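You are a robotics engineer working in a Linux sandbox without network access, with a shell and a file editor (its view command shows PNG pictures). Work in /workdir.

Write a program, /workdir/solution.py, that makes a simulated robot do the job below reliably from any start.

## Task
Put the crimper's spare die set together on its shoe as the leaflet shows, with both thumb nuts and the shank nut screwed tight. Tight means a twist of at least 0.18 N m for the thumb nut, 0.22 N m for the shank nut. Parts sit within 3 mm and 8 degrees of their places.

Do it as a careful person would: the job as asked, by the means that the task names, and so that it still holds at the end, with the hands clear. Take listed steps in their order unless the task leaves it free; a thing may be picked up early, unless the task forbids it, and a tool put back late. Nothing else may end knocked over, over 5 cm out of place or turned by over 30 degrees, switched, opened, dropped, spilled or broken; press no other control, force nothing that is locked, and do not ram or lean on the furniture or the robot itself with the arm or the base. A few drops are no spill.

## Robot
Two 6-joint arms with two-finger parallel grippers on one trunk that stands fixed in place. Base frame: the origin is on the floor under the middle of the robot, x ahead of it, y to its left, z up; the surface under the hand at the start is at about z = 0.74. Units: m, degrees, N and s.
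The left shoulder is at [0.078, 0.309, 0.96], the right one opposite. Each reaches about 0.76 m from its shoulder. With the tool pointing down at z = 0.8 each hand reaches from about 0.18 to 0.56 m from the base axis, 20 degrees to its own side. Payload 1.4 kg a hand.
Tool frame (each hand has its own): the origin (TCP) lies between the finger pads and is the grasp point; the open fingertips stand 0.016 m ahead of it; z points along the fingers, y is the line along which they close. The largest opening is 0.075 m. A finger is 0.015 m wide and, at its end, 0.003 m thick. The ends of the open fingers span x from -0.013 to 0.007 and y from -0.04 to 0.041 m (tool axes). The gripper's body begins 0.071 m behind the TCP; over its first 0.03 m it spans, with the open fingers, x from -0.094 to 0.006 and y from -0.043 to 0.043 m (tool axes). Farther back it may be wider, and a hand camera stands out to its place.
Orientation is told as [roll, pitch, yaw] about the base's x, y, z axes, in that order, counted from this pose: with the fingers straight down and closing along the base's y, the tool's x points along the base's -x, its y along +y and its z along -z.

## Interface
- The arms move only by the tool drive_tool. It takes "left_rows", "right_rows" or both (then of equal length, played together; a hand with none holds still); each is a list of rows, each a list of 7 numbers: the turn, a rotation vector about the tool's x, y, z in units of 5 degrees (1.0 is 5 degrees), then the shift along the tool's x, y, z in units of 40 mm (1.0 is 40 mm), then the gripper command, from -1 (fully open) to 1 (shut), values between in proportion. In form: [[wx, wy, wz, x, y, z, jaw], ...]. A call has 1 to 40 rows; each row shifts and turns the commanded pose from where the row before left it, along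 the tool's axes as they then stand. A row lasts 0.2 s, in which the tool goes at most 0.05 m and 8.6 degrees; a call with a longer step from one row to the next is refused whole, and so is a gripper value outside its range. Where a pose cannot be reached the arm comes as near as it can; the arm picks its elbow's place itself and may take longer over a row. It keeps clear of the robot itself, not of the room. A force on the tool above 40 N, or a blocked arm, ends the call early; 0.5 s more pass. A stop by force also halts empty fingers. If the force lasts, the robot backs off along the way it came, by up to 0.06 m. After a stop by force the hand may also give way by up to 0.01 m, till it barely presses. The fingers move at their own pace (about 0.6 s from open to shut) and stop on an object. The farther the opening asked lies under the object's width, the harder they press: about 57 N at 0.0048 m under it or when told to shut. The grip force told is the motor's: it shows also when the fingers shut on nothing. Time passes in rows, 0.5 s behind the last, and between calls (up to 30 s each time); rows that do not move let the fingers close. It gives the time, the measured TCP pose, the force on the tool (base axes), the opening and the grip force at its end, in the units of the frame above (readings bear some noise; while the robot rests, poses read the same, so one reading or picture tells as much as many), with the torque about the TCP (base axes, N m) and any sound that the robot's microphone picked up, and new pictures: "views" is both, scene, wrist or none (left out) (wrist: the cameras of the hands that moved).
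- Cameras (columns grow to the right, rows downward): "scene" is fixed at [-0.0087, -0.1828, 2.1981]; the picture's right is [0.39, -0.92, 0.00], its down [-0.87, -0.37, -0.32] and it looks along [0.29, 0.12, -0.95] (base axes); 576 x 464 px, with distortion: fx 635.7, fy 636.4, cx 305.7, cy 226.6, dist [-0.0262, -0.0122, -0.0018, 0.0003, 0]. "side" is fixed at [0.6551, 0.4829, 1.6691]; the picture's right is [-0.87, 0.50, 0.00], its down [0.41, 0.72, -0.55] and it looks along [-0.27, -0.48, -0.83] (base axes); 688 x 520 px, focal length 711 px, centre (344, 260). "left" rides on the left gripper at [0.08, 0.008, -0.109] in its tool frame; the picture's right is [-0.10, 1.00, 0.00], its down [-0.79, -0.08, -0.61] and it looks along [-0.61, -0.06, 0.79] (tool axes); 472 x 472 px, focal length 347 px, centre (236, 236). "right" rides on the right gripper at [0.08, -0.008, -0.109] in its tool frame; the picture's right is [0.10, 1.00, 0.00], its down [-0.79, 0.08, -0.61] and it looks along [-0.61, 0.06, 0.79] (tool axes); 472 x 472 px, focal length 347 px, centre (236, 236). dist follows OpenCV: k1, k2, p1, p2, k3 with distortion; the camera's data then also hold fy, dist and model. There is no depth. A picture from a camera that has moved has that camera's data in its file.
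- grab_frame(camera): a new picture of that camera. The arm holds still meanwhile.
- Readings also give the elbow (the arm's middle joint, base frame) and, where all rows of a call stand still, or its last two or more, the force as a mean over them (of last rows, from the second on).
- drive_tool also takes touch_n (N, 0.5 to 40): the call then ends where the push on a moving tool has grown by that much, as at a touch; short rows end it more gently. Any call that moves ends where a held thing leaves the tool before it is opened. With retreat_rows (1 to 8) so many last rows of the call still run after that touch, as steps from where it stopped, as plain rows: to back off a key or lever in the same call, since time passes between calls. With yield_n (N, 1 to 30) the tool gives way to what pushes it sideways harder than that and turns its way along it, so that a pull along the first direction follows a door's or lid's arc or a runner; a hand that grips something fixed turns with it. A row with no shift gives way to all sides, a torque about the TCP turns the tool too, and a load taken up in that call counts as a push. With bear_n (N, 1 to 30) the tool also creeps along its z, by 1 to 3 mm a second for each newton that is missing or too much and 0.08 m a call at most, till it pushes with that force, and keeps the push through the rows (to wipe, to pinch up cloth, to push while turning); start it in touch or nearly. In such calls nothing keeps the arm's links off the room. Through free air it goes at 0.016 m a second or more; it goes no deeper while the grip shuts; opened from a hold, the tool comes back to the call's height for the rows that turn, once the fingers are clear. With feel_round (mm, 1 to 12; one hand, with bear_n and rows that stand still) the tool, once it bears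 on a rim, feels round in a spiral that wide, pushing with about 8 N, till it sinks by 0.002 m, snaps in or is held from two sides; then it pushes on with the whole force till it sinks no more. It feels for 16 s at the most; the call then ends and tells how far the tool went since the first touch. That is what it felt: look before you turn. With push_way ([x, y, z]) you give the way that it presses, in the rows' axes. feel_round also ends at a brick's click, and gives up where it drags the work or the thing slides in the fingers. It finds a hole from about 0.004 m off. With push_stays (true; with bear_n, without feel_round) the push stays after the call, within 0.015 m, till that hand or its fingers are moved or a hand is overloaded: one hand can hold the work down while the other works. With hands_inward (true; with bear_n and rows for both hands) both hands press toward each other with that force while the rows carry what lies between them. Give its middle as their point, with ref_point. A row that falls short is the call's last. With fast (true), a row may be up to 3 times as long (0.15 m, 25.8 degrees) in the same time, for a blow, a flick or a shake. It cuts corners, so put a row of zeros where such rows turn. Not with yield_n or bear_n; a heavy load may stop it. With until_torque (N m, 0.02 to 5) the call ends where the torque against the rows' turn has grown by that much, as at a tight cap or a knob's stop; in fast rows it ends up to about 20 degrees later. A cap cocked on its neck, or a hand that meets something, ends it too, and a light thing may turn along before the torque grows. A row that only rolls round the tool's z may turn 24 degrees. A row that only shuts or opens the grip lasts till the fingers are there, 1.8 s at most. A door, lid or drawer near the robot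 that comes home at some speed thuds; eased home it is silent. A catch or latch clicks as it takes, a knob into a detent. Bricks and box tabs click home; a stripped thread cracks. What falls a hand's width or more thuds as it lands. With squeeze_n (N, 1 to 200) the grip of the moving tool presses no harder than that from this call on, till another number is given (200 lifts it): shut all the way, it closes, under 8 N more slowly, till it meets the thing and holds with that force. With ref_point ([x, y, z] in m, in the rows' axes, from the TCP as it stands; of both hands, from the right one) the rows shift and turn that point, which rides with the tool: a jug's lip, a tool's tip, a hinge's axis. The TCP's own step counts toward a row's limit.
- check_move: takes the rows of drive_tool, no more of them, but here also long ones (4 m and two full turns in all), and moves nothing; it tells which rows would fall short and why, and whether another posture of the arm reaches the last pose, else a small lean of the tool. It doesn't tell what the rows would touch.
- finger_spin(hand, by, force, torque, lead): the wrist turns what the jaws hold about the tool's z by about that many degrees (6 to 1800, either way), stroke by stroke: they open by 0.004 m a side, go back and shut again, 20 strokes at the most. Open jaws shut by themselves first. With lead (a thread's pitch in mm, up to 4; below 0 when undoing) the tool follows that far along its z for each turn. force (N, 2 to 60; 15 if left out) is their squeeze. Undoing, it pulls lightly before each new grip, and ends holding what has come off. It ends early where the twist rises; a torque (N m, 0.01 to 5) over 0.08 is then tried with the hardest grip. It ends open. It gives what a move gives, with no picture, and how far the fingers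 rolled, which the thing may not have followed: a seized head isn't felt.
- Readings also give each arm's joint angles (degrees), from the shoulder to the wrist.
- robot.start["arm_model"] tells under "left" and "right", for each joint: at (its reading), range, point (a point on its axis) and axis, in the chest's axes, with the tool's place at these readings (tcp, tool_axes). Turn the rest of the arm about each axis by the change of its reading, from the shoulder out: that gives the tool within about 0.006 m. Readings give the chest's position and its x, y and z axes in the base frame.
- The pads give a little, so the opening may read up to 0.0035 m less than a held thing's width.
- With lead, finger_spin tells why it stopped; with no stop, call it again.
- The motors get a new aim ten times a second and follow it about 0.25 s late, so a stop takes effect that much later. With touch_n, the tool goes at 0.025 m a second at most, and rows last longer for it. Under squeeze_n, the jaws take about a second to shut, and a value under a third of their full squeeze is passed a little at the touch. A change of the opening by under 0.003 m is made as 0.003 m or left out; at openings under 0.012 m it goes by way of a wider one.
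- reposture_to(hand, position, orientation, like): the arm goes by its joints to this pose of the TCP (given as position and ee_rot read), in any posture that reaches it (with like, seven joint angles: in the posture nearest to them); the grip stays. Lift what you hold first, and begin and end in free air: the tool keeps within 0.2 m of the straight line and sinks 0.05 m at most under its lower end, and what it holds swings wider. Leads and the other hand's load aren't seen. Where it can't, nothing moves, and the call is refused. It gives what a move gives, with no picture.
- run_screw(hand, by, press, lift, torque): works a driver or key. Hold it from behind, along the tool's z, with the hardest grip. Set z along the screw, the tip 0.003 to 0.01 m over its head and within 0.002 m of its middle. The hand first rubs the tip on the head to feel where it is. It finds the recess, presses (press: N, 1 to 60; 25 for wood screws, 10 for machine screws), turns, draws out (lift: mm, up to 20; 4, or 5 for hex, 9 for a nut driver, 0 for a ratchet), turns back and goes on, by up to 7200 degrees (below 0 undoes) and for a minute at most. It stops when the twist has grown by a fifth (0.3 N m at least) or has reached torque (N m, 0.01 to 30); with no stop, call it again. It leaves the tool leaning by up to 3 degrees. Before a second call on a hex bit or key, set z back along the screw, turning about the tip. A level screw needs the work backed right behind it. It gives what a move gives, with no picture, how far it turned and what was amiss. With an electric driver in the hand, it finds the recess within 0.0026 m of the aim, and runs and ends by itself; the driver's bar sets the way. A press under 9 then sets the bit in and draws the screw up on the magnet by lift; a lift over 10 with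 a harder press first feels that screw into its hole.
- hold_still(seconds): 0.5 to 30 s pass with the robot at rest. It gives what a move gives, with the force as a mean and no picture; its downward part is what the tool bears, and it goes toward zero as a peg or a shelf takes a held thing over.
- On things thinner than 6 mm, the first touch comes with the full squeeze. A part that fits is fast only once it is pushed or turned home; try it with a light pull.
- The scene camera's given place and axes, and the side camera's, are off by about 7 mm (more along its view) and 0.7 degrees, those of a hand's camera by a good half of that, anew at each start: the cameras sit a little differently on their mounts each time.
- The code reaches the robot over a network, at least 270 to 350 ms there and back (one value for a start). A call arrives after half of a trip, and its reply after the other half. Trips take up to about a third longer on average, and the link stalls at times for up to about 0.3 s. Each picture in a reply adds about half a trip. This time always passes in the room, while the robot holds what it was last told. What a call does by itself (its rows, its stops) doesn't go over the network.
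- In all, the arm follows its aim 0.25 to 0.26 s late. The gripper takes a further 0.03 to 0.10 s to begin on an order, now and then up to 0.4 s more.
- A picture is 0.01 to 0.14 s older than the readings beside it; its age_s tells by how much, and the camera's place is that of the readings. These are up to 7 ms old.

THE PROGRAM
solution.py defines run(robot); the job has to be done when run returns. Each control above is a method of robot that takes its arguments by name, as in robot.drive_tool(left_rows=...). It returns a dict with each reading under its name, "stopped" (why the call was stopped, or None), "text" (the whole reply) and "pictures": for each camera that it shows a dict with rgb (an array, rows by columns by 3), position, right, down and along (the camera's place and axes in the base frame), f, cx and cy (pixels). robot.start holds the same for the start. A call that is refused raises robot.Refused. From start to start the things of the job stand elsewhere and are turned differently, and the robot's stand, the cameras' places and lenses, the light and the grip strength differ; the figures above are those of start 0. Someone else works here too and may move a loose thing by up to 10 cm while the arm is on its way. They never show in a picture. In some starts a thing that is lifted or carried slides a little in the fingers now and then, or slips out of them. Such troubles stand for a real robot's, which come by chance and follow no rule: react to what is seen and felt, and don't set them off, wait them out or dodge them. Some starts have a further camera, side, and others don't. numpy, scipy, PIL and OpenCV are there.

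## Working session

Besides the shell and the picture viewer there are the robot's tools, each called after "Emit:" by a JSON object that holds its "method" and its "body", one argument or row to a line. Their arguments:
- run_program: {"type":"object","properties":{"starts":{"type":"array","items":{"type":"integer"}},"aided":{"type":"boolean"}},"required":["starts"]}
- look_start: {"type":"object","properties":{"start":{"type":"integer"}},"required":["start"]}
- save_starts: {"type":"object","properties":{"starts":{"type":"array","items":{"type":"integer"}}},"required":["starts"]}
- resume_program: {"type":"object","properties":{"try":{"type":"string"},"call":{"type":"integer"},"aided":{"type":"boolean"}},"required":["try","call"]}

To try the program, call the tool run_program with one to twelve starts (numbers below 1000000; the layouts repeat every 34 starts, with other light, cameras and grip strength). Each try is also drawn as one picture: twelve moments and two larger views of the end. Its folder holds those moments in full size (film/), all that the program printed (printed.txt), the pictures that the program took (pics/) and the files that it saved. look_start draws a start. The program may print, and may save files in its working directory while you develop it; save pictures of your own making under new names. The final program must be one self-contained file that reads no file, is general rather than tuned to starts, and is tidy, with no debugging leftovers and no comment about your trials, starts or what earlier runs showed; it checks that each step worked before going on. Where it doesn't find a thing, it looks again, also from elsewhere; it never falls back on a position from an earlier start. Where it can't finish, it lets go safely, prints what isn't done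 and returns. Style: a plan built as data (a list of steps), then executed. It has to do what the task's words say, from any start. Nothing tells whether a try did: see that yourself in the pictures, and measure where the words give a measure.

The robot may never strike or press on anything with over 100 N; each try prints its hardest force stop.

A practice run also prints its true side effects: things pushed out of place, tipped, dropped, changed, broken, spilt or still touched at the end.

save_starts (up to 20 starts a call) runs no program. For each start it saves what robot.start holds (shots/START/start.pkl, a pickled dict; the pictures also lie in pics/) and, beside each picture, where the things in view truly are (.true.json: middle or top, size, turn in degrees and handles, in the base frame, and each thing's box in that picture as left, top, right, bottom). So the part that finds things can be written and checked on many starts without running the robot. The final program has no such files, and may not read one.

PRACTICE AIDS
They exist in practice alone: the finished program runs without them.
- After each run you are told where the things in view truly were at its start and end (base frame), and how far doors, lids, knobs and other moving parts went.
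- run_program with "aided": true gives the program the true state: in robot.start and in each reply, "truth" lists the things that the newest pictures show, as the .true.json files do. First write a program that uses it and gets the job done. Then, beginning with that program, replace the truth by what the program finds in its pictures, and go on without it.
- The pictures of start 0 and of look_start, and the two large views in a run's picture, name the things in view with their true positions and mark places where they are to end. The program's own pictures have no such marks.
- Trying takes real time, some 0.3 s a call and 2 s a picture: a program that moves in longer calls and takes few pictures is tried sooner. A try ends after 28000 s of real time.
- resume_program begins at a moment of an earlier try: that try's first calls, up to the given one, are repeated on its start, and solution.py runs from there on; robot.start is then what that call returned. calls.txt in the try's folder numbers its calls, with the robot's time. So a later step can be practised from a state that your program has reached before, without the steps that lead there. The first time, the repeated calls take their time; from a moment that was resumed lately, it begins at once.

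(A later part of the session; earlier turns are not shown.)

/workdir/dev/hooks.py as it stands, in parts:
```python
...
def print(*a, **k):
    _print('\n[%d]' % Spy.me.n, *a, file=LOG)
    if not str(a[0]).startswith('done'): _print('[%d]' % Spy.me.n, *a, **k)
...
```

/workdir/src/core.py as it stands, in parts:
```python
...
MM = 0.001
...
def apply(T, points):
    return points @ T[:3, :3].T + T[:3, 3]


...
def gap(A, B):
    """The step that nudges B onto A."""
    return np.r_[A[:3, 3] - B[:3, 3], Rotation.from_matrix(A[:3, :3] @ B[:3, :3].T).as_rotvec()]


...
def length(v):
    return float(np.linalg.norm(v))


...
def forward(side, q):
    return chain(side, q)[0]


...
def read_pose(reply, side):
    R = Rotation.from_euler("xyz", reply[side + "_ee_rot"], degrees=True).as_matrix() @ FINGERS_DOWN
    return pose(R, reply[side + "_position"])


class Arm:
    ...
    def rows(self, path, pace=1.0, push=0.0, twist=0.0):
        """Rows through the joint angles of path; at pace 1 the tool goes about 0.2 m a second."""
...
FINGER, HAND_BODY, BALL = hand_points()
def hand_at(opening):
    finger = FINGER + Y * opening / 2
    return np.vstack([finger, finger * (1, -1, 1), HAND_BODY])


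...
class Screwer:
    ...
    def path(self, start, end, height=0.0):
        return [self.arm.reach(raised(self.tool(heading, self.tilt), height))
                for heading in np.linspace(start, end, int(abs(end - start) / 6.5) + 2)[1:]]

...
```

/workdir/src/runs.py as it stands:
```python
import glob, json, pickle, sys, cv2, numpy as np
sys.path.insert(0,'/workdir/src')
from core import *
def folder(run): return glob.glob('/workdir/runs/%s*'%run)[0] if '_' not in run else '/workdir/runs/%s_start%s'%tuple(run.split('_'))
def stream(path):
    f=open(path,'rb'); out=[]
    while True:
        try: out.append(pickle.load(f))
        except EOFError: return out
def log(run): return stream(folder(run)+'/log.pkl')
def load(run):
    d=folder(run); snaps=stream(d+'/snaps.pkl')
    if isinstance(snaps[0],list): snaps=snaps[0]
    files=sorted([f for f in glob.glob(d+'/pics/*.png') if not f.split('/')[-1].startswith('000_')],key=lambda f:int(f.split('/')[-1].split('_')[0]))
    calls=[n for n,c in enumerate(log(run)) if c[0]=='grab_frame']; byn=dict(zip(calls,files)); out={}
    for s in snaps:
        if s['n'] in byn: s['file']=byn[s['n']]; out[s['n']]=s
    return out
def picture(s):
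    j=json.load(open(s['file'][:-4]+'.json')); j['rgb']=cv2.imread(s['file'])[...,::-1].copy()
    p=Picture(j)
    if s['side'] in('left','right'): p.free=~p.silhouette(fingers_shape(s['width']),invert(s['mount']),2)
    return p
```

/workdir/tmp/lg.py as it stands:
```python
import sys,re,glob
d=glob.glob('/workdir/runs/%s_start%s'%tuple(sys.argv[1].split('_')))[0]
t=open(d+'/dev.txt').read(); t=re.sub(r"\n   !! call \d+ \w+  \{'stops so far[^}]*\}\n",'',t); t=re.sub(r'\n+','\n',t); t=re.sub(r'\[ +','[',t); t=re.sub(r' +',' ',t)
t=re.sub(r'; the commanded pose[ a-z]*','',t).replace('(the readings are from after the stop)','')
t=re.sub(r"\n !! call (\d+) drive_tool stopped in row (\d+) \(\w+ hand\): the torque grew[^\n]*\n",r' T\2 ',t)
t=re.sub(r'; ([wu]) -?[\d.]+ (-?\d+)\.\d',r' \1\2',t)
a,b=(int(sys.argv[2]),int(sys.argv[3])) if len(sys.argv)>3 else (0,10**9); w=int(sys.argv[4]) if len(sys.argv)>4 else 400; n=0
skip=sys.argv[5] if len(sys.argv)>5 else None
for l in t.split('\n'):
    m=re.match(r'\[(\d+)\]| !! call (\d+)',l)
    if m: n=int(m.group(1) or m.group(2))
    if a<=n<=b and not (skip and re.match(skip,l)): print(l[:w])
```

```bash
cd /workdir && cat > tmp/g3.py <<'E'
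import sys; sys.path.insert(0,'/workdir/src')
from runs import *
np.set_printoptions(linewidth=220, suppress=True, precision=3)
P=pickle.load(open(folder('034')+'/probes.pkl','rb'))
bad=np.array(['body' in t for q,t in P]); print(bad.sum(), len(P))
ev=[]
for d in sorted(glob.glob('/workdir/runs/0*_start*')):
    try: L=stream(d+'/log.pkl')
    except Exception: continue
    for n,c in enumerate(L):
        if len(c)<3 or not isinstance(c[2],dict): continue
        for k,v in c[2].items():
            if 'out of reach' in k and 'body' in str(v): ev.append(read_pose(c[2],k.split()[0]))
for name,H in (('open',hand_at(.075)),('body',HAND_BODY),('h40',hand_at(.04))):
  pts=[apply(forward('left',q),H) for q,t in P]; pe=[apply(T,H) for T in ev]
  print(name,len(H))
  for top in (.88,.9,.92,.94,.96):
    row=[]
    for edge in (.15,.16,.165,.17,.175,.18):
        hit=np.array([((p[:,0]<edge)&(p[:,2]<top)).any() for p in pts]); he=np.array([((p[:,0]<edge)&(p[:,2]<top)).any() for p in pe])
        row.append('%.3f: miss %d fa %d ev %d'%(edge,(bad&~hit).sum(),(hit&~bad).sum(),(~he).sum()))
    print(top,' | '.join(row))
for T in ev[:4]+ev[-2:]:
    p=apply(T,hand_at(.075)); print([round(p[p[:,2]<t][:,0].min(),3) for t in (.88,.9,.92,.94,.96)])
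E
python tmp/g3.py
```

```text
87 500
open 1043
0.88 0.150: miss 9 fa 24 ev 10 | 0.160: miss 2 fa 42 ev 2 | 0.165: miss 1 fa 58 ev 2 | 0.170: miss 0 fa 79 ev 0 | 0.175: miss 0 fa 96 ev 0 | 0.180: miss 0 fa 113 ev 0
0.9 0.150: miss 7 fa 49 ev 7 | 0.160: miss 2 fa 72 ev 2 | 0.165: miss 1 fa 98 ev 2 | 0.170: miss 0 fa 116 ev 0 | 0.175: miss 0 fa 136 ev 0 | 0.180: miss 0 fa 155 ev 0
0.92 0.150: miss 7 fa 72 ev 7 | 0.160: miss 2 fa 103 ev 2 | 0.165: miss 1 fa 122 ev 2 | 0.170: miss 0 fa 139 ev 0 | 0.175: miss 0 fa 163 ev 0 | 0.180: miss 0 fa 178 ev 0
0.94 0.150: miss 7 fa 101 ev 7 | 0.160: miss 2 fa 134 ev 2 | 0.165: miss 1 fa 149 ev 2 | 0.170: miss 0 fa 168 ev 0 | 0.175: miss 0 fa 189 ev 0 | 0.180: miss 0 fa 203 ev 0
0.96 0.150: miss 7 fa 117 ev 7 | 0.160: miss 2 fa 147 ev 2 | 0.165: miss 1 fa 159 ev 2 | 0.170: miss 0 fa 178 ev 0 | 0.175: miss 0 fa 198 ev 0 | 0.180: miss 0 fa 214 ev 0
body 451
0.88 0.150: miss 27 fa 24 ev 10 | 0.160: miss 17 fa 29 ev 2 | 0.165: miss 14 fa 37 ev 2 | 0.170: miss 10 fa 43 ev 0 | 0.175: miss 6 fa 54 ev 0 | 0.180: miss 6 fa 63 ev 0
0.9 0.150: miss 19 fa 39 ev 7 | 0.160: miss 10 fa 46 ev 2 | 0.165: miss 6 fa 65 ev 2 | 0.170: miss 4 fa 72 ev 0 | 0.175: miss 2 fa 86 ev 0 | 0.180: miss 2 fa 98 ev 0
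0.92 0.150: miss 15 fa 60 ev 7 | 0.160: miss 5 fa 78 ev 2 | 0.165: miss 3 fa 93 ev 2 | 0.170: miss 1 fa 104 ev 0 | 0.175: miss 0 fa 119 ev 0 | 0.180: miss 0 fa 133 ev 0
0.94 0.150: miss 13 fa 89 ev 7 | 0.160: miss 4 fa 116 ev 2 | 0.165: miss 2 fa 131 ev 2 | 0.170: miss 0 fa 145 ev 0 | 0.175: miss 0 fa 157 ev 0 | 0.180: miss 0 fa 167 ev 0
0.96 0.150: miss 13 fa 108 ev 7 | 0.160: miss 3 fa 133 ev 2 | 0.165: miss 2 fa 144 ev 2 | 0.170: miss 0 fa 158 ev 0 | 0.175: miss 0 fa 173 ev 0 | 0.180: miss 0 fa 187 ev 0
h40 1043
0.88 0.150: miss 23 fa 24 ev 10 | 0.160: miss 9 fa 29 ev 2 | 0.165: miss 6 fa 38 ev 2 | 0.170: miss 1 fa 50 ev 0 | 0.175: miss 0 fa 69 ev 0 | 0.180: miss 0 fa 85 ev 0
0.9 0.150: miss 14 fa 41 ev 7 | 0.160: miss 5 fa 52 ev 2 | 0.165: miss 2 fa 78 ev 2 | 0.170: miss 0 fa 88 ev 0 | 0.175: miss 0 fa 111 ev 0 | 0.180: miss 0 fa 126 ev 0
0.92 0.150: miss 12 fa 63 ev 7 | 0.160: miss 4 fa 85 ev 2 | 0.165: miss 2 fa 105 ev 2 | 0.170: miss 0 fa 119 ev 0 | 0.175: miss 0 fa 137 ev 0 | 0.180: miss 0 fa 153 ev 0
0.94 0.150: miss 10 fa 94 ev 7 | 0.160: miss 4 fa 121 ev 2 | 0.165: miss 1 fa 136 ev 2 | 0.170: miss 0 fa 149 ev 0 | 0.175: miss 0 fa 166 ev 0 | 0.180: miss 0 fa 179 ev 0
0.96 0.150: miss 10 fa 111 ev 7 | 0.160: miss 3 fa 136 ev 2 | 0.165: miss 1 fa 149 ev 2 | 0.170: miss 0 fa 162 ev 0 | 0.175: miss 0 fa 179 ev 0 | 0.180: miss 0 fa 195 ev 0
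[np.float64(0.15), np.float64(0.15), np.float64(0.15), np.float64(0.15), np.float64(0.15)]
[np.float64(0.169), np.float64(0.169), np.float64(0.169), np.float64(0.168), np.float64(0.166)]
[np.float64(0.169), np.float64(0.169), np.float64(0.169), np.float64(0.167), np.float64(0.165)]
[np.float64(0.151), np.float64(0.149), np.float64(0.149), np.float64(0.148), np.float64(0.148)]
[np.float64(0.15), np.float64(0.15), np.float64(0.15), np.float64(0.15), np.float64(0.15)]
[np.float64(0.158), np.float64(0.158), np.float64(0.158), np.float64(0.158), np.float64(0.158)]
```

```bash
cd /workdir && python tmp/lg.py 033_107 | awk '/SCREW/{c++} c>=3' | cut -c1-420 | head -90
```

```text
SCREW left tilt 50 sweep 40.0 -80.0; 
z 4.8 take [1.4 7.2 0.1]; 
z 4.8 take [0.4 -0.8 -0.6]; end -67.0 33.9 [-0.9 -1.3 -1.6] 3.6; end -79.9 33.9 [-1.6 -1.4 -2.1] -4.1; 
z 4.8 take [-0.6 0.6 0.5]; end -67.2 33.5 [0.1 -2.2 1.7] 3.2; end -80.3 33.5 [-0.6 -2. 1.1] -0.7; 
z 3.8 take [-0.8 -0.9 -0.2]; end -66.7 33.9 [-0.8 0.1 -1.6] -2.0; end -79.6 33.9 [-1.1 0. -2.1] -5.4; 
z 3.8 take [-1.3 0.4 0.5]; end -66.8 33.9 [-0.8 -0.2 -1.7] 8.3; end -80.1 33.9 [-1. -0.3 -2.4] -2.4; 
z 3.0 take [-0.1 -1.4 0.4]; end -66.8 33.5 [-0.6 0.3 -1.6] -4.0; end -79.9 33.5 [-0.6 0.4 -2.3] -1.9; 
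z 3.0 take [-0.9 0.1 1.1]; end -66.9 33.9 [-0.4 -0. -1.6] -1.8; end -79.7 33.9 [-0.9 -0.1 -2.3] -0.3; 
z 2.1 take [3.8 -0.1 0.8]; 
z 2.0 take [2.7 -1.6 -1.1]; end -67.1 33.5 [-1.6 -2.4 -3. ] 1.5; end -80.2 33.5 [-2.4 -2.3 -3.8] 4.8; 
z 2.0 take [-0.1 -1.5 1. ]; end -66.9 33.5 [-0.8 -0.9 -1.8] 1.2; end -80.3 33.5 [-1.4 -0.9 -2.4] -3.0; 
z 1.0 take [-0.8 -0.9 0. ]; end -66.9 33.5 [-0.4 -0.7 -1.5] 1.9; end -80.0 33.5 [-0.4 -0.6 -1.7] 4.1; 
z 1.0 take [-1. -0.1 0.5]; 
 !! call 1152 drive_tool stopped in row 24 (left hand): the held thing left the tool{}
end -57.0 0.0 [-8.3 16.4 -10. ] -1.6; 
[1152] shank nut tight on the boss: the fingers have come off the shank nut
sits 1.1 1.0 0.3; 
SCREW left tilt 50 sweep 40.0 -80.0; 
z -0.5 take [5.6 4.1 0.4]; 
z -0.4 take [-0.2 -1.7 -0.1]; 
 !! call 1173 drive_tool stopped in row 21 (left hand): the held thing left the tool{}
end -32.4 3.1 [-16.1 12.3 -7.4] 7.3; 
[1173] shank nut tight on the boss: the fingers have come off the shank nut
sits 4.3 -0.4 0.2; 
[1179] t=2714 PICK shank nut left direct tilt 40 cost 2.1 opening 52.0; 
[1191] place direct cost 3.2 drop 6 width 33.5 slid [-1. 0.1 0.3 0. -0.6 0.2]; over [-0.7 -0.7 27.2 -0.3 -0.6 0.1]; in 0 26.5; in 2 25.2; in 3.5 23.9; over [-0.9 -1.4 28.1 0.3 -0.1 -0.3]; in 0 27.3; in 2 27.4; in 3.5 26.3; over [-1.2 -0.3 27.5 0.5 -0.5 -0. ]; in 0 27.0; in 2 27.1; in 3.5 27.1; over [-0.3 -0.8 27.2 -0.1 -0.5 0.5]; in 0 26.7; in 2 26.4; in 3.5 26.1; 
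[1247] shank nut tight on the boss: the shank nut does not go in
in 0 30.9; in 0 30.9; 
[1256] extra punch plate 0.67/0.68 at [0.413, 0.045, 0.768] tilt 1 
[1256] extra punch plate 0.67/0.68 at [0.413, 0.045, 0.768] tilt 1 
[1256] extra punch plate 0.67/0.68 at [0.413, 0.045, 0.768] tilt 1 
[1256] extra punch plate 0.67/0.68 at [0.413, 0.045, 0.768] tilt 1 
[1256] extra punch plate 0.67/0.68 at [0.413, 0.045, 0.768] tilt 1 
[1256] extra punch plate 0.67/0.68 at [0.413, 0.045, 0.768] tilt 1 
[1262] extra punch plate 0.57/0.57 at [0.413, 0.044, 0.767] tilt 0 
[1262] extra punch plate 0.57/0.57 at [0.413, 0.044, 0.767] tilt 0 
[1262] extra punch plate 0.57/0.57 at [0.413, 0.044, 0.767] tilt 0 
[1264] extra punch plate 0.56/0.57 at [0.412, 0.046, 0.762] tilt 8 
[1267] extra punch plate 0.67/0.68 at [0.413, 0.045, 0.768] tilt 1 
[1267] extra punch plate 0.67/0.68 at [0.413, 0.045, 0.768] tilt 1 
[1267] extra punch plate 0.67/0.68 at [0.413, 0.045, 0.768] tilt 1 
[1267] extra punch plate 0.68/0.68 at [0.413, 0.045, 0.768] tilt 1 
[1267] extra punch plate 0.67/0.68 at [0.413, 0.045, 0.768] tilt 1 
[1269] extra punch plate 0.73/0.74 at [0.412, 0.044, 0.769] tilt 1 
[1269] extra punch plate 0.73/0.74 at [0.412, 0.044, 0.769] tilt 1 
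[1269] extra punch plate 0.73/0.74 at [0.412, 0.044, 0.769] tilt 1 
[1269] extra punch plate 0.73/0.74 at [0.412, 0.044, 0.769] tilt 1 
[1275] extra punch plate 0.65/0.65 at [0.412, 0.045, 0.769] tilt 1 
[1275] extra punch plate 0.65/0.65 at [0.412, 0.045, 0.769] tilt 1 
[1275] extra punch plate 0.64/0.65 at [0.412, 0.045, 0.769] tilt 1 
[1275] extra punch plate 0.64/0.65 at [0.412, 0.045, 0.769] tilt 1 
[1279] extra punch plate 0.53/0.56 at [0.418, 0.039, 0.752] tilt 15 
[1279] extra punch plate 0.52/0.55 at [0.418, 0.038, 0.751] tilt 15 
[1279] extra punch plate 0.52/0.55 at [0.418, 0.039, 0.751] tilt 15 
[1279] extra punch plate 0.52/0.55 at [0.418, 0.038, 0.751] tilt 15 
[1285] extra punch plate 0.66/0.66 at [0.413, 0.044, 0.768] tilt 1 
[1285] extra punch plate 0.66/0.66 at [0.413, 0.044, 0.768] tilt 1 
[1285] extra punch plate 0.66/0.66 at [0.413, 0.044, 0.768] tilt 1 
[1285] extra punch plate 0.66/0.66 at [0.413, 0.044, 0.768] tilt 1 
[1285] extra punch plate 0.66/0.66 at [0.413, 0.044, 0.768] tilt 1 
[1287] extra punch plate 0.53/0.53 at [0.423, 0.073, 0.767] tilt 2 
[1287] extra punch plate 0.74/0.74 at [0.413, 0.044, 0.768] tilt 1 
[1287] extra punch plate 0.74/0.74 at [0.413, 0.044, 0.768] tilt 1 
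[1287] extra punch plate 0.54/0.56 at [0.438, 0.114, 0.767] tilt 9 
[1289] extra punch plate 0.60/0.60 at [0.414, 0.046, 0.763] tilt 2 
[1295] extra punch plate 0.50/0.52 at [0.412, 0.042, 0.766] tilt 0 
[1300] extra punch plate 0.49/0.52 at [0.413, 0.054, 0.771] tilt 3 
[1300] extra punch plate 0.61/0.63 at [0.413, 0.043, 0.767] tilt 1 
[1303] extra punch plate 0.55/0.55 at [0.415, 0.049, 0.768] tilt 5 
[1303] extra punch plate 0.55/0.55 at [0.415, 0.049, 0.767] tilt 5 
[1305] extra punch plate 0.67/0.67 at [0.413, 0.044, 0.768] tilt 0 
[1305] extra punch plate 0.67/0.67 at [0.413, 0.044, 0.768] tilt 1 
[1307] extra punch plate 0.62/0.62 at [0.413, 0.044, 0.767] tilt 0 
[1307] extra punch plate 0.63/0.64 at [0.413, 0.044, 0.767] tilt 0 
[1309] extra punch plate 0.65/0.65 at [0.414, 0.047, 0.765] tilt 1 
[1309] extra punch plate 0.65/0.65 at [0.414, 0.047, 0.765] tilt 1 
[1309] extra punch plate 0.50/0.50 at [0.415, 0.051, 0.763] tilt 5 
[1309] extra punch plate 0.58/0.58 at [0.415, 0.049, 0.764] tilt 4 
[1350] extra punch plate 0.60/0.61 at [0.413, 0.044, 0.767] tilt 1 
[1350] extra punch plate 0.46/0.49 at [0.417, 0.037, 0.754] tilt 14 
[1356] FOUND shank nut 0.51/0.66 at [0.683, 0.006, 0.756] tilt 109 sits 136.3 -58.8 108.7; 
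[1358] FORGOT shank nut; 
[1358] shank nut tight on the boss: the shank nut is not where it was
[1362] extra clamp 0.56/0.65 at [0.685, 0.08, 0.76] tilt 58 
[1366] extra punch plate 0.58/0.58 at [0.413, 0.044, 0.767] tilt 0 
[1369] extra punch plate 0.64/0.64 at [0.413, 0.044, 0.768] tilt 1 
[1369] extra punch plate 0.64/0.64 at [0.413, 0.044, 0.768] tilt 1 
[1369] extra punch plate 0.63/0.64 at [0.413, 0.044, 0.768] tilt 1 
[1369] extra punch plate 0.64/0.64 at [0.413, 0.044, 0.768] tilt 1 
[1371] extra punch plate 0.67/0.68 at [0.413, 0.044, 0.768] tilt 1 
```

```bash
cd /workdir && for r in 033_3 033_134 033_121 033_123 033_104 033_114 033_116 033_127; do echo == $r; python tmp/lg.py $r | grep -E "SCREW|^\[[0-9]+\] [a-z ]+: " | grep -v done: | cut -c1-110; done
```

```text
== 033_3
SCREW left tilt 30 sweep 40.0 -90.0; 
[346] thumb nut tight on the right stud: the thumb nut is not where it was
SCREW right tilt 40 sweep 90.0 -30.0; 
[761] punch plate on the pillars: the punch plate is not where it was
SCREW left tilt 40 sweep 30.0 -90.0; 
[941] shank nut tight on the boss: the fingers have come off the shank nut
SCREW left tilt 40 sweep 30.0 -90.0; 
[970] shank nut tight on the boss: the fingers have come off the shank nut
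SCREW right tilt 50 sweep 90.0 -20.0; 
[983] shank nut tight on the boss: the fingers have come off the shank nut
SCREW left tilt 40 sweep 30.0 -90.0; 
[1013] shank nut tight on the boss: the fingers do not get round the shank nut
SCREW left tilt 40 sweep 30.0 -90.0; 
[1022] shank nut tight on the boss: the fingers have come off the shank nut
SCREW right tilt 50 sweep 90.0 -20.0; 
[1035] shank nut tight on the boss: the fingers have come off the shank nut
SCREW left tilt 40 sweep 30.0 -90.0; 
[1059] shank nut tight on the boss: the fingers have come off the shank nut
SCREW right tilt 50 sweep 90.0 -20.0; 
[1074] shank nut tight on the boss: the fingers have come off the shank nut
SCREW left tilt 40 sweep 30.0 -90.0; 
[1094] shank nut tight on the boss: the fingers have come off the shank nut
SCREW right tilt 50 sweep 90.0 -20.0; 
[1112] shank nut tight on the boss: the fingers have come off the shank nut
SCREW left tilt 40 sweep 30.0 -90.0; 
== 033_134
[138] clamp on the right stud: no way to take the clamp to its place
[146] clamp on the right stud: no way to take the clamp to its place
[205] clamp on the right stud: the clamp has turned in the fingers
SCREW left tilt 10 sweep 45.0 -115.0; 
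SCREW right tilt 0 sweep 115.0 -45.0; 
[711] spring over the right pillar: the spring does not go in
SCREW right tilt 10 sweep 120.0 -40.0; 
== 033_121
SCREW left tilt 0 sweep 50.0 -110.0; 
SCREW left tilt 10 sweep 45.0 -115.0; 
SCREW left tilt 10 sweep 45.0 -115.0; 
== 033_123
SCREW left tilt 0 sweep 60.0 -100.0; 
SCREW left tilt 0 sweep 50.0 -110.0; 
SCREW left tilt 0 sweep 55.0 -105.0; 
== 033_104
[172] clamp on the left stud: the clamp does not go in
[281] clamp on the right stud: the clamp is not where it was
SCREW left tilt 50 sweep 20.0 -80.0; 
SCREW right tilt 40 sweep 80.0 -30.0; 
[1262] spring over the right pillar: the spring has turned in the fingers
[1346] spring over the right pillar: the spring does not go in
[1429] spring over the right pillar: the spring does not go in
SCREW right tilt 50 sweep 80.0 -30.0; 
== 033_114
SCREW left tilt 40 sweep 40.0 -80.0; 
[343] thumb nut tight on the right stud: the thumb nut is not where it was
SCREW left tilt 40 sweep 30.0 -80.0; 
[543] thumb nut tight on the right stud: the fingers have come off the thumb nut
SCREW left tilt 40 sweep 30.0 -80.0; 
[576] thumb nut tight on the right stud: the fingers have come off the thumb nut
SCREW left tilt 40 sweep 30.0 -80.0; 
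[789] punch plate on the pillars: the punch plate has slipped
SCREW left tilt 50 sweep 40.0 -80.0; 
== 033_116
[61] die block in its pocket: the left arm stopped: stopped in row 5 (left hand): the held thing left the tool
SCREW left tilt 10 sweep 45.0 -115.0; 
[312] thumb nut tight on the right stud: the right arm stopped: stopped in row 4 (right hand): the held thing 
SCREW right tilt 20 sweep 110.0 -40.0; 
SCREW left tilt 40 sweep 40.0 -110.0; 
[821] shank nut tight on the boss: the fingers have come off the shank nut
SCREW left tilt 30 sweep 40.0 -100.0; 
[837] shank nut tight on the boss: the fingers have come off the shank nut
SCREW right tilt 30 sweep 100.0 -20.0; 
== 033_127
[144] clamp on the right stud: the right arm stopped: stopped in row 5 (right hand): the held thing left the t
SCREW left tilt 30 sweep 40.0 -90.0; 
SCREW left tilt 40 sweep 20.0 -90.0; 
SCREW left tilt 40 sweep 30.0 -90.0; 
```

```bash
cd /workdir && python tmp/lg.py 033_3 | awk '/SCREW/{c++} c>=3' | cut -c1-260 | grep -v "^ !!" | head -70; python tmp/lg.py 033_104 | grep -E " w[-0-9]" | cut -c1-300;  python tmp/lg.py 033_114 | grep -E " w[-0-9]" | cut -c1-300
```

```text
SCREW left tilt 40 sweep 30.0 -90.0; 
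z 5.3 take [-0.3 0.5 -0.7]; end -76.6 33.9 [-1.1 -0.6 -0.9] 4.4; end -89.8 33.9 [-0.6 -0.4 -1.2] -1.0; 
z 5.3 take [-2.2 -0.5 1.4]; end -76.6 33.6 [-0.6 1. -0.2] 6.6; end -90.0 33.6 [-0.5 2. -1. ] 2.5; 
z 4.7 take [0.8 3.3 0.3]; end -76.9 33.6 [-0.3 -1.7 -1.2] -1.1; end -90.0 33.6 [-1. -1.9 -1.3] -1.2; 
z 4.7 take [-1.9 0.5 -0.7]; end -76.8 33.6 [-1. 2.2 -2. ] -0.1; end -89.5 33.6 [0. 1.7 -2.3] -1.5; 
z 3.7 take [1.1 1.8 0.5]; end -76.8 33.6 [-0.1 -0.8 -0.3] 3.3; end -89.9 33.6 [-0.1 -0.8 -0.8] -7.0; 
z 3.7 take [0.5 -1.7 -1. ]; end -76.4 33.6 [-0.3 1.8 -2.1] 8.0; end -89.6 33.6 [0.1 1.9 -2.5] 2.0; 
z 2.7 take [-0.7 -0.8 0.3]; end -76.6 33.6 [0.6 1. 0.7] 2.6; end -89.8 33.6 [0.4 1. 0.3] -5.0; 
z 2.7 take [-2. 0.8 -1.6]; end -76.4 33.6 [-0.7 2.4 -2.8] 2.0; end -89.8 33.6 [0.3 2.5 -3.3] 6.2; 
z 1.5 take [-1.4 -0.4 0.8]; end -76.7 33.3 [-0.3 1.9 -0.4] -0.7; end -89.7 33.3 [0.2 1.9 -0.8] -1.3; 
z 1.5 take [-0.8 0.3 0.3]; 
end -60.5 0.0 [-3.4 19.7 -0.1] 0.7; 
[941] shank nut tight on the boss: the fingers have come off the shank nut
sits 1.0 1.5 0.8; 
SCREW left tilt 40 sweep 30.0 -90.0; 
z 0.6 take [3.3 7.6 -0.1]; 
z 0.9 take [-1.2 -3.6 0.7]; 
z 0.9 take [2.9 -0.1 0.4]; 
end -73.7 13.4 [4. -17.7 9.4] 7.3; 
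[970] shank nut tight on the boss: the fingers have come off the shank nut
sits 1.7 0.9 0.8; 
SCREW right tilt 50 sweep 90.0 -20.0; 
z 0.7 take [-0.9 -1.5 -1.1]; 
end 28.8 0.0 [-17.8 -10.2 -11.3] -3.0; 
[983] shank nut tight on the boss: the fingers have come off the shank nut
sits 1.5 0.7 0.4; 
SCREW left tilt 40 sweep 30.0 -90.0; 
z 0.1 take [4. 4. -1.]; 
z -0.0 take [0.8 -5.4 -0.6]; 
z -0.1 take [3.6 -2. 1. ]; 
[1013] shank nut tight on the boss: the fingers do not get round the shank nut
sits 1.9 -0.1 0.2; 
SCREW left tilt 40 sweep 30.0 -90.0; 
z -0.0 take [-0.7 0.4 -1. ]; 
end -78.7 13.1 [1.5 -20.1 10.8] 7.5; 
[1022] shank nut tight on the boss: the fingers have come off the shank nut
sits 1.9 -0.0 0.1; 
SCREW right tilt 50 sweep 90.0 -20.0; 
z 1.0 take [-1. -0.7 0.7]; 
end 20.5 0.0 [-18.8 -7.3 -12.6] 1.3; 
[1035] shank nut tight on the boss: the fingers have come off the shank nut
sits 0.1 1.0 0.3; 
SCREW left tilt 40 sweep 30.0 -90.0; 
z -0.5 take [9. 5.8 -0.4]; 
z -0.1 take [-0.8 -1. 0.4]; 
end -78.6 13.4 [1. -18.5 11.8] -2.6; 
[1059] shank nut tight on the boss: the fingers have come off the shank nut
sits 2.2 -0.1 0.3; 
SCREW right tilt 50 sweep 90.0 -20.0; 
z 1.0 take [-0.3 -0.8 -0.2]; 
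end 15.5 0.0 [-20.5 -6.1 -13.8] -2.5; 
[1074] shank nut tight on the boss: the fingers have come off the shank nut
sits 0.4 1.0 0.2; 
SCREW left tilt 40 sweep 30.0 -90.0; 
z -0.1 take [4.3 3.1 -0.8]; 
z -0.0 take [1.4 -1.9 0.9]; 
end -78.5 13.1 [0.5 -19.5 10.3] -3.6; 
[1094] shank nut tight on the boss: the fingers have come off the shank nut
sits 2.0 -0.0 0.1; 
SCREW right tilt 50 sweep 90.0 -20.0; 
z 1.0 take [-3.5 -2.2 -1.1]; 
z 0.9 take [-2. -1.7 -0.5]; 
end 18.6 0.0 [-20. -6.6 -14.5] 2.6; 
[1112] shank nut tight on the boss: the fingers have come off the shank nut
sits 0.3 0.9 0.2; 
SCREW left tilt 40 sweep 30.0 -90.0; 
z -0.2 take [4.3 6. -0.5]; 
z 0.1 take [1.7 -2.5 1.1]; end -75.0 32.6 [-3.1 3.3 -2.2] 38.9; 
z 0.9 take [-0.2 1.3 -0.2] w19 w24 w22 w3 w4 w26 w45 w58 w67; sits 0.4 0.7 0.4; 
[1154] done: shank nut tight on the boss
z 5.7 take [-1.2 -2.4 -0.3] w7 w6 w21 w22 w23 w21 w21 w24 w18 w25 w27 w7 w10 w17 w12 w7 w3; end -66.7 23.6 [-1. 1.7 -2.1] 10.3; end -79.6 23.6 [0. 1.6 -3. ] 8.7; 
z 4.8 take [-0.2 -0. -0.3] w15 w13 w17 w18 w19 w18 w19 w15 w11 w7 w20 w24 w29 w16 w23 w17 w7 w9 w6; end -66.7 23.6 [-0.4 0.4 -1.9] 12.3; end -79.6 23.6 [0.2 -0.1 -2.5] 11.7; 
z 4.3 take [-2. 2.2 -1.1] w3 w-10 w7 w2; end -66.5 23.2 [-1.5 2.3 -0.2] -5.3; end -79.6 23.2 [-0.2 2.1 -0.6] -5.5; 
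z 3.8 take [0.7 -0.8 0.8] w-5 w3 w3 w11; end -66.7 23.9 [-0. -0.2 -0.7] 0.5; end -79.6 23.9 [0.2 -0.5 -1.7] 16.2; 
z 3.4 take [-1.2 0.9 -0.5] w9 w11 w20 w24 w23 w16 w20 w29 w22 w9 w20 w21 w30 w11 w17 w20 w22 w7 w3 w9; end -66.5 24.2 [-0.6 0.9 -2.6] 22.3; 
z 3.2 take [-2.2 1.6 0.2] w26 w11 w23 w25 w25 w8 w15 w24 w18 w12 w16 w12 w22 w14 w17 w9 w12 w4; end -66.6 24.2 [-1.1 1.2 -1.5] 6.6; end -79.2 24.2 [-0.1 1. -2.1] 24.4; 
z 3.0 take [1.6 -0.5 -0.7] w21 w6 w10 w16 w15 w23 w17 w26 w19 w24 w17 w20 w2 w19 w17 w12 w5 w6; end -66.5 23.9 [0.2 -1.1 -3. ] 16.3; 
z 2.7 take [-0.7 0.9 1. ] w29 w5 w25 w29 w35 w25 w31 w29 w20 w34 w22 w21 w31 w23 w27 w28 w27 w29 w21 w15 w31 w26 w23; 
z 2.5 take [1. 1.1 -0.6] w26 w17 w37 w18 w27 w22 w27 w27 w29 w23 w24 w27 w22 w25 w17 w24 w16 w18 w16 w18 w29 w9 w22; 
z 2.4 take [-1.1 0.1 0.5] w25 w30 w38 w21 w23 w24 w19 w19 w36 w28 w26 w35 w29 w23 w18 w28 w24 w15 w25 w13 w17 w29 w22; 
z 2.2 take [-1.3 -0.3 -0.6] w-0 w26 w12 w25 w15 w27 w33 w29 w27 w22 w12 w32 w28 w26 w29 w25 w25 w30 w22 w27 w19 w24 w21; 
z 2.0 take [-1.2 0.9 0.3] w14 w40 w26 w28 w30 w20 w34 w38 w34 w38 w34 w33 w8 w21 w26 w34 w39 w31 w22 w28 w38 w31 w35; 
z 1.8 take [-1.5 1. 0.1] w13 w23 w37 w16 w32 w26 w31 w15 w32 w8 w30 w30 w11 w10 w9 w7 w9; end -66.4 23.9 [-1.2 1.9 -2.2] 3.9; end -79.3 23.9 [-0.4 1.7 -2.9] 22.9; 
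z 1.6 take [-1.6 1.3 0.7] w-21 w-24 w-11 w-12; end -66.8 23.6 [-0.8 1.2 -1.6] 11.4; end -79.6 23.6 [-0.2 0.5 -2.3] 10.7; 
z 1.0 take [-0.6 -0.2 0.8] w23 w33 w25 w-9 w33 w27 w27 w35 w27 w34 w12 w15 w6 w12 w15 w10 w30 w9 w26 w10 w17 w19 w10; end -66.5 23.9 [-0.6 0.7 -1.3] 25.7; 
z 0.8 take [-0.8 0. 1.1] w21 w15 w24 w12 w16 w18 w9 w26 w16 w18 w26 w10 w18 w18 w21 w14 w5 w8 w8; end -66.4 23.9 [-0.4 0.4 1.4] 32.5; 
z 0.5 take [0.2 -0.8 0.9] w19 w14 w26 w20 w14 w22 w14 w21 w22 w20 w14 w7 w9 w26 w15 w1 w-6; end -66.5 24.2 [-0. -0.2 -0.9] 15.7; 
z 0.3 take [1.8 -1.5 0.9] w26 w16 w4 w-10; end -67.0 24.2 [0.4 -1.4 0.7] 13.2; end -79.7 24.2 [0.4 -1.7 0. ] 20.6; 
z 0.1 take [-1.4 1.7 -0.6] w15 w28 w13 w15 w10 w35 w44 w15 w22 w16 w14 w15 w5 w6 w9;  T6 end -45.2 23.6 [-1.5 -0.1 -1.6] -1.1; 
z -0.1 take [-0.1 2.2 -1.1] w10 w8 w19 w36 w40 w43; sits 0.5 -0.2 0.1; 
z 5.8 take [-0.8 -0.9 -0. ] w-5 w5 w9 w15 w27 w0 w3 w24 w14 w12 w6 w20 w6 w9 w15 w16 w11 w7 w19 w8 w2 w5; end -16.7 23.6 [-1.4 0.5 -0.2] 5.2; end -30.0 23.6 [-1.3 1.1 -0.1] -10.2; 
z 5.1 take [-1.6 -0.2 -0.8] w7 w20 w7 w18 w12 w16 w1 w1; end -16.6 23.9 [-1.9 0.6 -5.9] 0.8; end -29.8 23.9 [-2. 1.3 -5.8] -15.2; 
z 3.4 take [3.3 1. 0.7] w-4 w5 w11 w22 w1 w4 w2; end -16.8 23.9 [0.5 0.2 -0.8] 6.9; end -29.9 23.9 [0.4 -0.1 -0.7] -4.7; 
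z 0.7 take [-0.7 -0.8 1.1] w0 w6 w-4 w0; end -16.8 23.9 [-1. 0.4 0.7] -0.1; end -29.6 23.6 [-1.2 0.4 0.8] -1.5; 
z -0.2 take [0.7 -0.5 0.6] w32 w44 w44; sits 0.4 -0.2 0.7; 
z 0.9 take [1.6 1.2 0.9] w14 w21 w26 w33 w28 w32 w39 w35 w41 w41 w64 w64; sits 1.7 0.7 0.5; 
z -0.1 take [2.3 -0.7 1.4] w9 w21 w22 w38 w44; sits 0.3 -0.1 0.2; 
z 3.5 take [-1. -0.1 0.8] w1 w11 w9 w7 w10 w6; end -66.8 23.9 [-0.6 2. -0.5] -8.6; end -80.0 23.9 [0. 2.2 -0.1] -11.2; 
z -0.2 take [-0.3 -1.1 0.5] w2 w5 w18 w21 w29 w29 w23 w23 w-0 w1;  T3 end 0.6 23.4 [0.5 -0.2 -0.5] -26.3; 
z -0.2 take [-2.1 1.6 -0.1] w12 w24 w42 w48; sits 0.5 -0.2 0.2; 
z 1.5 take [1.7 -0.5 0.5] w8 w28 w27 w19 w28 w33 w53 w46 w39 w53 w45 w59 w55 w65 w67; sits 1.3 1.1 0.4; 
```

```bash
cd /workdir && cat > tmp/w1.py <<'E'
import sys; sys.path.insert(0,'/workdir/src')
from runs import *
np.set_printoptions(linewidth=250, suppress=True, precision=1)
for run in sys.argv[1:]:
    L=log(run); print('==',run); cur=[]; hard=False
    for n,(name,kw,r) in enumerate(L):
        if name!='drive_tool': continue
        side='left' if 'left_rows' in kw else 'right'; rows=kw[side+'_rows']
        isw=len(rows)<=5 and rows[-1][6]==1 and 'squeeze_n' not in kw and abs(length(np.array(rows)[:,:3].sum(0))*5-2.5)<2.2 and (cur or L[n-1][1].get('squeeze_n')==200)
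        if isw:
            T=read_pose(r,side); a=T[:3,2]; M=np.array(r[side+'_wrist_torque'])
            if not cur: T0=read_pose(L[n-1][2],side); n0=n
            cur.append((M@a/a[2]*100,M[2]*100,length(gap(T,T0)[:2])/MM,np.degrees(np.arccos(-a[2])),r[side+'_width']/MM))
        elif cur:
            c=np.array(cur); cur=[]
            if len(c)>=3: print(n0,side,'tilt %.0f w %.0f'%tuple(c[0,3:]),'\n   t6',*['%3.0f'%x for x in c[:,0]],'\n   Mz',*['%3.0f'%x for x in c[:,1]],'\n   d ',*['%3.0f'%x for x in c[:,2]])
E
python tmp/w1.py 033_104 | head -150
```

```text
== 033_104
357 left tilt 53 w 24 
   t6   7   6  23  24  26  22  24  26  19  25  29   7  11  19  12   9   4 
   Mz   4   7   4  10   4   5   7   5   8   3   7   2   8   6   8   6   5 
   d    3   4   4   5   5   6   6   7   7   8   8   9   9  10  10  11  11
394 left tilt 53 w 24 
   t6  16  15  19  20  22  20  20  16  13   8  21  25  31  16  24  18   7  10   6 
   Mz   9   2   6   4   2   5   6   7   5   0   5   5   4   4   6   7   5   3   0 
   d    3   3   4   4   5   6   6   6   7   7   7   8   8   9   9   9  10  10  11
426 left tilt 53 w 23 
   t6   3 -12   7   2 
   Mz   5  -2   7   3 
   d    3   3   4   5
443 left tilt 53 w 24 
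   t6  -7   3   4  12 
   Mz   4   3   3   3 
   d    3   4   4   5
454 left tilt 53 w 24 
   t6  10  13  23  27  26  17  21  32  24  11  21  21  32  12  18  22  23   8   3   9 
   Mz   3  -2   3   7   4   5   2   5   4   2   5   4   6   3   4   4   2   2   4   5 
   d    3   4   4   4   5   6   6   7   7   8   8   8   9   9   9  10  10  11  11  11
483 left tilt 53 w 24 
   t6  29  12  26  27  27  10  17  26  20  13  17  13  23  15  18  10  13   5 
   Mz   8   1   3   6   5   0   1   6   5   4   1   3   4   2   7   5   3   2 
   d    2   3   4   4   4   5   5   6   7   7   8   8   8   9   9   9  10  11
510 left tilt 54 w 24 
   t6  23   6  12  16  17  25  19  29  21  26  18  21   2  20  16  12   6   6 
   Mz   6   5   3   5   5   7   1  10   3   8   5   5   3   4  10   6   1   6 
   d    2   3   3   3   4   4   4   4   5   5   5   6   6   6   7   7   7   7
534 left tilt 53 w 24 
   t6  33   5  28  31  38  27  34  31  20  36  23  22  32  24  28  28  28  29  21  15  31  26  23 
   Mz   2   4  -1   3   3   2   5   0   6   5   7   2   6   2   2   5   6   1   9   7   3   5   6 
   d    2   3   3   4   4   5   5   6   6   6   7   7   7   8   8   8   9   9  10  10  10  10  10
565 left tilt 54 w 24 
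   t6  29  18  40  20  28  25  29  29  30  25  25  28  22  26  18  25  17  19  17  18  29   9  22 
   Mz   4   6   9   4   6   1   5   6   5   2   4   4   6   6   5   9   3   9   2   3   7   1   7 
   d    1   2   2   3   3   4   4   4   5   5   6   6   6   6   7   7   7   7   8   8   8   9   9
593 left tilt 53 w 24 
   t6  28  34  41  23  26  26  20  21  38  30  27  36  30  23  18  28  25  15  25  13  16  29  21 
   Mz   4   5   7   2   1   8   4   4   8   4   7   8   4   9   5   2   4   3   7   1   4   5   7 
   d    2   3   3   4   4   5   5   6   6   7   7   8   8   8   9   9  10  10  10  10  11  11  12
622 left tilt 53 w 24 
   t6  -1  29  13  28  16  29  35  31  29  24  13  33  29  27  30  26  25  29  22  26  18  24  21 
   Mz   3   7   7   3   6   4   6   4   6   3   5   3   8   3   5   7   5   3   2   4   5   4   1 
   d    3   3   3   4   4   5   5   6   6   7   7   8   8   8   9   9   9  10  11  10  11  11  12
651 left tilt 53 w 24 
   t6  15  44  29  31  33  23  37  41  36  40  36  34   8  22  27  34  39  31  22  28  37  30  33 
   Mz   7   6   1   0   3   0   5   7   6   7   5   4   5   1   2   3   6   4   6   1   5   4   5 
   d    3   3   4   4   5   5   6   6   7   7   7   8   8   9   9   9   9  10  10  11  11  12  12
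679 left tilt 53 w 24 
   t6  15  26  41  18  35  28  33  16  33   9  31  31  13  11  10   8   9 
   Mz   3   4   4   5   5   4   4   7   6   5   9   1   3   7   1   4   4 
   d    3   4   4   5   6   6   6   7   8   8   9   9  10  10  10  11  11
703 left tilt 53 w 24 
   t6 -25 -28 -13 -14 
   Mz   6   3   6   1 
   d    2   3   4   4
720 left tilt 53 w 24 
   t6  25  36  28 -11  36  29  29  38  29  35  13  17   7  13  16  10  30   9  26  10  17  19  11 
   Mz   6   6   5   5   5   8   6   7   6   4   6   6   3   9   3   6   7   3   2   8   1   5   4 
   d    3   3   4   4   5   6   6   6   7   7   7   8   9   9   9  10  10  10  11  11  11  12  12
750 left tilt 54 w 24 
   t6  23  17  27  13  17  20  10  28  17  19  28  10  20  19  22  15   6   9   9 
   Mz   5   2   4   4   3   5   6   7   9   6   5   4   7   4   6   6   5   3   4 
   d    3   3   4   4   5   5   6   6   7   7   7   8   8   8   9   9  10  10  10
777 left tilt 53 w 24 
   t6  21  16  28  22  16  25  15  23  24  22  15   8  10  27  16   1  -7 
   Mz   8   5   4   4   5   4   5   7   5   9   3   1   7   6   7   5   3 
   d    2   2   3   3   4   4   5   5   6   6   6   7   7   7   8   8   8
804 left tilt 54 w 24 
   t6  29  18   4 -12 
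   Mz   7   4   7   5 
   d    2   3   4   4
815 left tilt 53 w 24 
   t6  17  31  14  17  12  38  47  16  24  17  15  16   6   7  10 
   Mz   6   6   3   4   4   3   9   5   5   7   3   4   3   4   4 
   d    3   3   4   4   5   5   6   7   7   8   8   8   9   9   9
836 left tilt 54 w 24 
   t6  12  11  22  38  43  46 
   Mz  -3   1  10  23  18  25 
   d    2   2   3   4   4   4
891 right tilt 43 w 24 
   t6  -7   5  10  18  30   0   3  27  16  14   7  23   6  11  17  18  12   8  21  10   3   5 
   Mz   5   5   7   0   4   3   7   2   5   7   5   3   6   5   2   3   3   2   6   1   5   3 
   d    2   2   3   3   4   4   5   5   6   6   7   7   8   8   9   9  10  10  10  11  11  12
936 right tilt 43 w 24 
   t6   8  23   9  20  14  19   1   0 
   Mz   0   6  -1   6   3   1   1   6 
   d    1   1   2   2   3   4   4   5
984 right tilt 44 w 24 
   t6  -5   5  13  25   1   5   2 
   Mz   0   5   0   6   0   1   3 
   d    3   3   3   4   4   4   5
1052 right tilt 44 w 24 
   t6   1   7  -5   1 
   Mz  -2   3  -5  -1 
   d    3   4   4   4
1083 right tilt 44 w 24 
   t6  34  47  47 
   Mz  23  28  32 
   d    2   3   3
1702 right tilt 54 w 33 
   t6  14  21  27  34  29  32  39  35  41  41  65  65 
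   Mz  16  19  23  26  24  32  36  33  40  39  54  53 
   d    3   3   4   4   5   5   6   6   7   7   8   8
```

```bash
cd /workdir && python tmp/w1.py 033_3 033_134 033_121 033_123 033_114 033_116 033_127 033_107 032_17 032_26 032_30 032_8 032_9 | grep -v "^   d" | paste - - - 2>/dev/null >/dev/null; python tmp/w1.py 033_3 033_134 033_121 033_123 033_114 033_116 033_127 033_107 032_17 032_26 032_30 032_8 032_9 | grep -v "^   t6" | grep -v == | paste - - - | sed 's/  */ /g' | cut -c1-220
```

```text
303 left tilt 31 w 24 	 Mz 15 1 7 7 24 38 32 38 	 d 2 2 3 3 3 4 4 4
408 right tilt 38 w 24 	 Mz 6 2 2 6 3 7 4 	 d 2 2 2 2 2 3 3
478 right tilt 38 w 24 	 Mz 4 7 2 3 3 	 d 3 3 3 4 4
497 right tilt 39 w 23 	 Mz 9 5 6 5 	 d 2 2 2 3
549 right tilt 39 w 24 	 Mz 17 19 15 13 6 0 1 11 24 33 32 35 39 32 26 25 21 16 15 0 9 16 35 	 d 3 3 4 4 5 5 5 6 6 6 7 7 8 8 8 8 8 8 8 8 8 8 9
578 right tilt 39 w 24 	 Mz 23 26 18 	 d 2 3 3
1143 left tilt 42 w 34 	 Mz 29 29 27 9 22 36 46 56 62 	 d 2 3 3 3 3 4 4 4 4
371 left tilt 9 w 24 	 Mz 24 34 41 39 40 39 33 25 18 15 12 23 31 40 50 	 d 0 1 0 0 0 1 1 2 2 2 3 3 3 3 3
517 right tilt 1 w 24 	 Mz 25 43 39 	 d 2 2 1
906 right tilt 11 w 33 	 Mz 26 34 40 42 48 53 46 54 53 50 50 44 44 27 19 33 44 59 63 	 d 1 1 0 0 0 1 0 1 0 1 1 2 3 3 2 2 2 2 1
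316 left tilt 2 w 24 	 Mz 31 34 40 44 	 d 0 0 1 1
459 left tilt 10 w 24 	 Mz 28 40 37 	 d 0 0 0
790 left tilt 10 w 34 	 Mz 9 16 19 27 27 29 25 18 11 28 33 35 41 45 47 52 57 65 62 	 d 1 1 1 1 1 1 1 2 1 1 1 1 1 1 1 1 1 1 1
256 left tilt 3 w 24 	 Mz 25 27 25 22 17 16 18 36 41 48 	 d 1 1 0 0 1 1 1 1 2 2
393 left tilt 2 w 24 	 Mz 15 16 26 33 40 44 	 d 2 2 1 1 1 1
714 left tilt 3 w 33 	 Mz 13 17 21 29 39 44 54 62 67 	 d 1 2 2 2 2 2 2 3 3
328 left tilt 39 w 24 	 Mz 23 26 36 24 33 	 d 2 3 3 3 3
443 left tilt 39 w 24 	 Mz 5 3 2 5 1 2 	 d 3 3 3 4 4 5
560 left tilt 39 w 24 	 Mz 5 10 15 25 14 20 28 22 12 8 	 d 3 3 4 4 4 5 6 6 7 7
577 left tilt 38 w 0 	 Mz -4 0 2 	 d 3 4 7
593 left tilt 39 w 23 	 Mz 7 23 31 30 	 d 3 4 4 4
1039 left tilt 48 w 32 	 Mz 14 17 18 24 23 24 29 29 33 37 40 43 46 47 51 	 d 1 2 2 3 3 3 4 4 5 5 5 6 6 7 7
288 left tilt 9 w 24 	 Mz 17 23 35 44 43 	 d 0 0 1 1 0
462 right tilt 22 w 24 	 Mz 14 13 5 11 20 34 38 42 	 d 0 1 0 1 1 1 1 1
858 right tilt 24 w 15 	 Mz -4 2 -2 0 2 -4 0 -5 -5 -4 	 d 8 6 6 6 3 3 3 2 2 2
900 right tilt 32 w 34 	 Mz 31 28 21 5 25 40 56 64 72 	 d 3 3 4 4 4 4 5 5 5
264 left tilt 29 w 24 	 Mz 1 4 3 2 	 d 3 3 3 3
375 left tilt 30 w 24 	 Mz 23 23 35 27 24 8 9 10 17 36 44 47 49 	 d 3 4 4 4 5 5 5 6 6 6 6 6 6
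449 left tilt 39 w 24 	 Mz 4 6 4 7 6 4 7 5 6 6 	 d 3 3 3 4 4 5 5 6 6 7
465 left tilt 40 w 24 	 Mz 4 0 -1 0 	 d 3 3 4 4
484 left tilt 40 w 24 	 Mz 0 6 4 4 3 	 d 3 3 4 4 5
509 left tilt 40 w 24 	 Mz 1 4 2 4 3 	 d 3 4 4 5 5
527 left tilt 40 w 24 	 Mz 6 4 -3 2 	 d 3 3 4 4
537 left tilt 40 w 24 	 Mz 2 4 4 5 3 4 4 7 6 7 2 1 5 5 4 	 d 3 3 3 4 4 5 5 6 6 7 7 8 8 8 9
589 left tilt 40 w 24 	 Mz 7 5 7 5 8 2 2 4 	 d 3 3 3 4 4 5 5 6
606 left tilt 40 w 24 	 Mz 2 6 7 4 7 1 2 	 d 2 3 3 3 4 4 4
622 left tilt 39 w 23 	 Mz 2 7 2 8 0 	 d 3 3 4 4 5
647 left tilt 40 w 24 	 Mz 13 28 40 29 	 d 3 3 3 4
998 left tilt 40 w 34 	 Mz 29 32 31 29 13 27 34 33 38 42 45 52 	 d 3 4 4 5 5 5 5 6 6 7 7 7
486 left tilt 42 w 24 	 Mz 13 2 7 19 27 36 	 d 3 3 3 4 4 4
601 left tilt 42 w 24 	 Mz 6 4 5 5 5 5 3 2 7 	 d 2 3 3 3 4 4 5 5 6
636 left tilt 42 w 24 	 Mz -2 6 6 1 7 	 d 3 3 3 4 4
689 left tilt 42 w 24 	 Mz 3 17 19 23 31 	 d 3 3 4 4 5
1190 left tilt 40 w 34 	 Mz 4 4 4 6 	 d 6 9 5 4
295 left tilt 2 w 24 	 Mz 22 26 24 21 15 6 12 21 34 33 43 44 	 d 1 1 0 0 1 1 1 2 3 3 3 3
438 left tilt 11 w 24 	 Mz 6 10 29 32 42 43 	 d 0 0 1 0 1 0
815 left tilt 10 w 33 	 Mz 14 18 24 35 39 38 40 44 50 51 56 65 64 	 d 0 0 0 0 1 1 1 0 1 0 1 1 1
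327 left tilt 12 w 24 	 Mz 16 11 10 21 32 42 47 	 d 0 0 0 0 0 1 1
477 left tilt 21 w 24 	 Mz 14 16 7 8 11 28 40 43 	 d 0 1 1 1 2 2 3 2
813 left tilt 22 w 33 	 Mz 16 8 18 19 23 27 28 35 38 40 41 41 52 52 58 63 	 d 1 1 1 1 1 2 2 3 3 4 4 4 4 4 4 5
300 left tilt 28 w 24 	 Mz 4 1 1 6 6 5 3 8 5 6 8 3 1 4 6 6 6 7 8 2 5 4 1 	 d 2 3 3 3 3 3 4 4 4 4 5 5 6 6 6 6 6 7 7 7 8 7 8
330 left tilt 29 w 24 	 Mz 2 -2 5 3 	 d 2 2 2 3
363 left tilt 29 w 24 	 Mz 2 -3 -6 -1 	 d 2 2 3 3
382 left tilt 29 w 24 	 Mz 1 5 0 4 	 d 2 2 2 2
409 left tilt 29 w 23 	 Mz 7 29 34 39 40 49 45 	 d 2 2 2 3 3 3 3
548 right tilt 53 w 24 	 Mz 3 1 3 -1 	 d 1 2 3 4
577 right tilt 34 w 24 	 Mz 18 16 30 39 54 	 d 1 1 2 2 2
937 left tilt 49 w 33 	 Mz 36 49 57 55 	 d 2 3 3 3
333 right tilt 2 w 24 	 Mz 16 16 20 21 30 40 43 	 d 2 2 2 2 1 1 1
461 right tilt 2 w 24 	 Mz 5 5 4 1 	 d 2 2 2 2
492 right tilt 1 w 24 	 Mz 8 16 18 27 35 39 44 	 d 1 1 2 2 2 1 1
936 right tilt 2 w 33 	 Mz 21 17 17 23 30 29 30 38 41 44 48 49 57 60 	 d 2 1 1 1 2 2 2 2 2 2 2 2 2 2
263 right tilt 11 w 24 	 Mz 27 35 44 45 	 d 0 0 1 1
406 right tilt 1 w 24 	 Mz 23 26 29 21 17 10 6 9 	 d 0 1 2 1 0 0 0 1
421 right tilt 1 w 24 	 Mz 29 41 42 	 d 1 1 1
822 right tilt 10 w 34 	 Mz 16 30 34 38 42 36 37 36 32 17 4 14 25 39 50 51 51 60 58 	 d 1 1 1 1 1 1 1 2 2 3 3 3 3 3 4 4 4 4 4
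```

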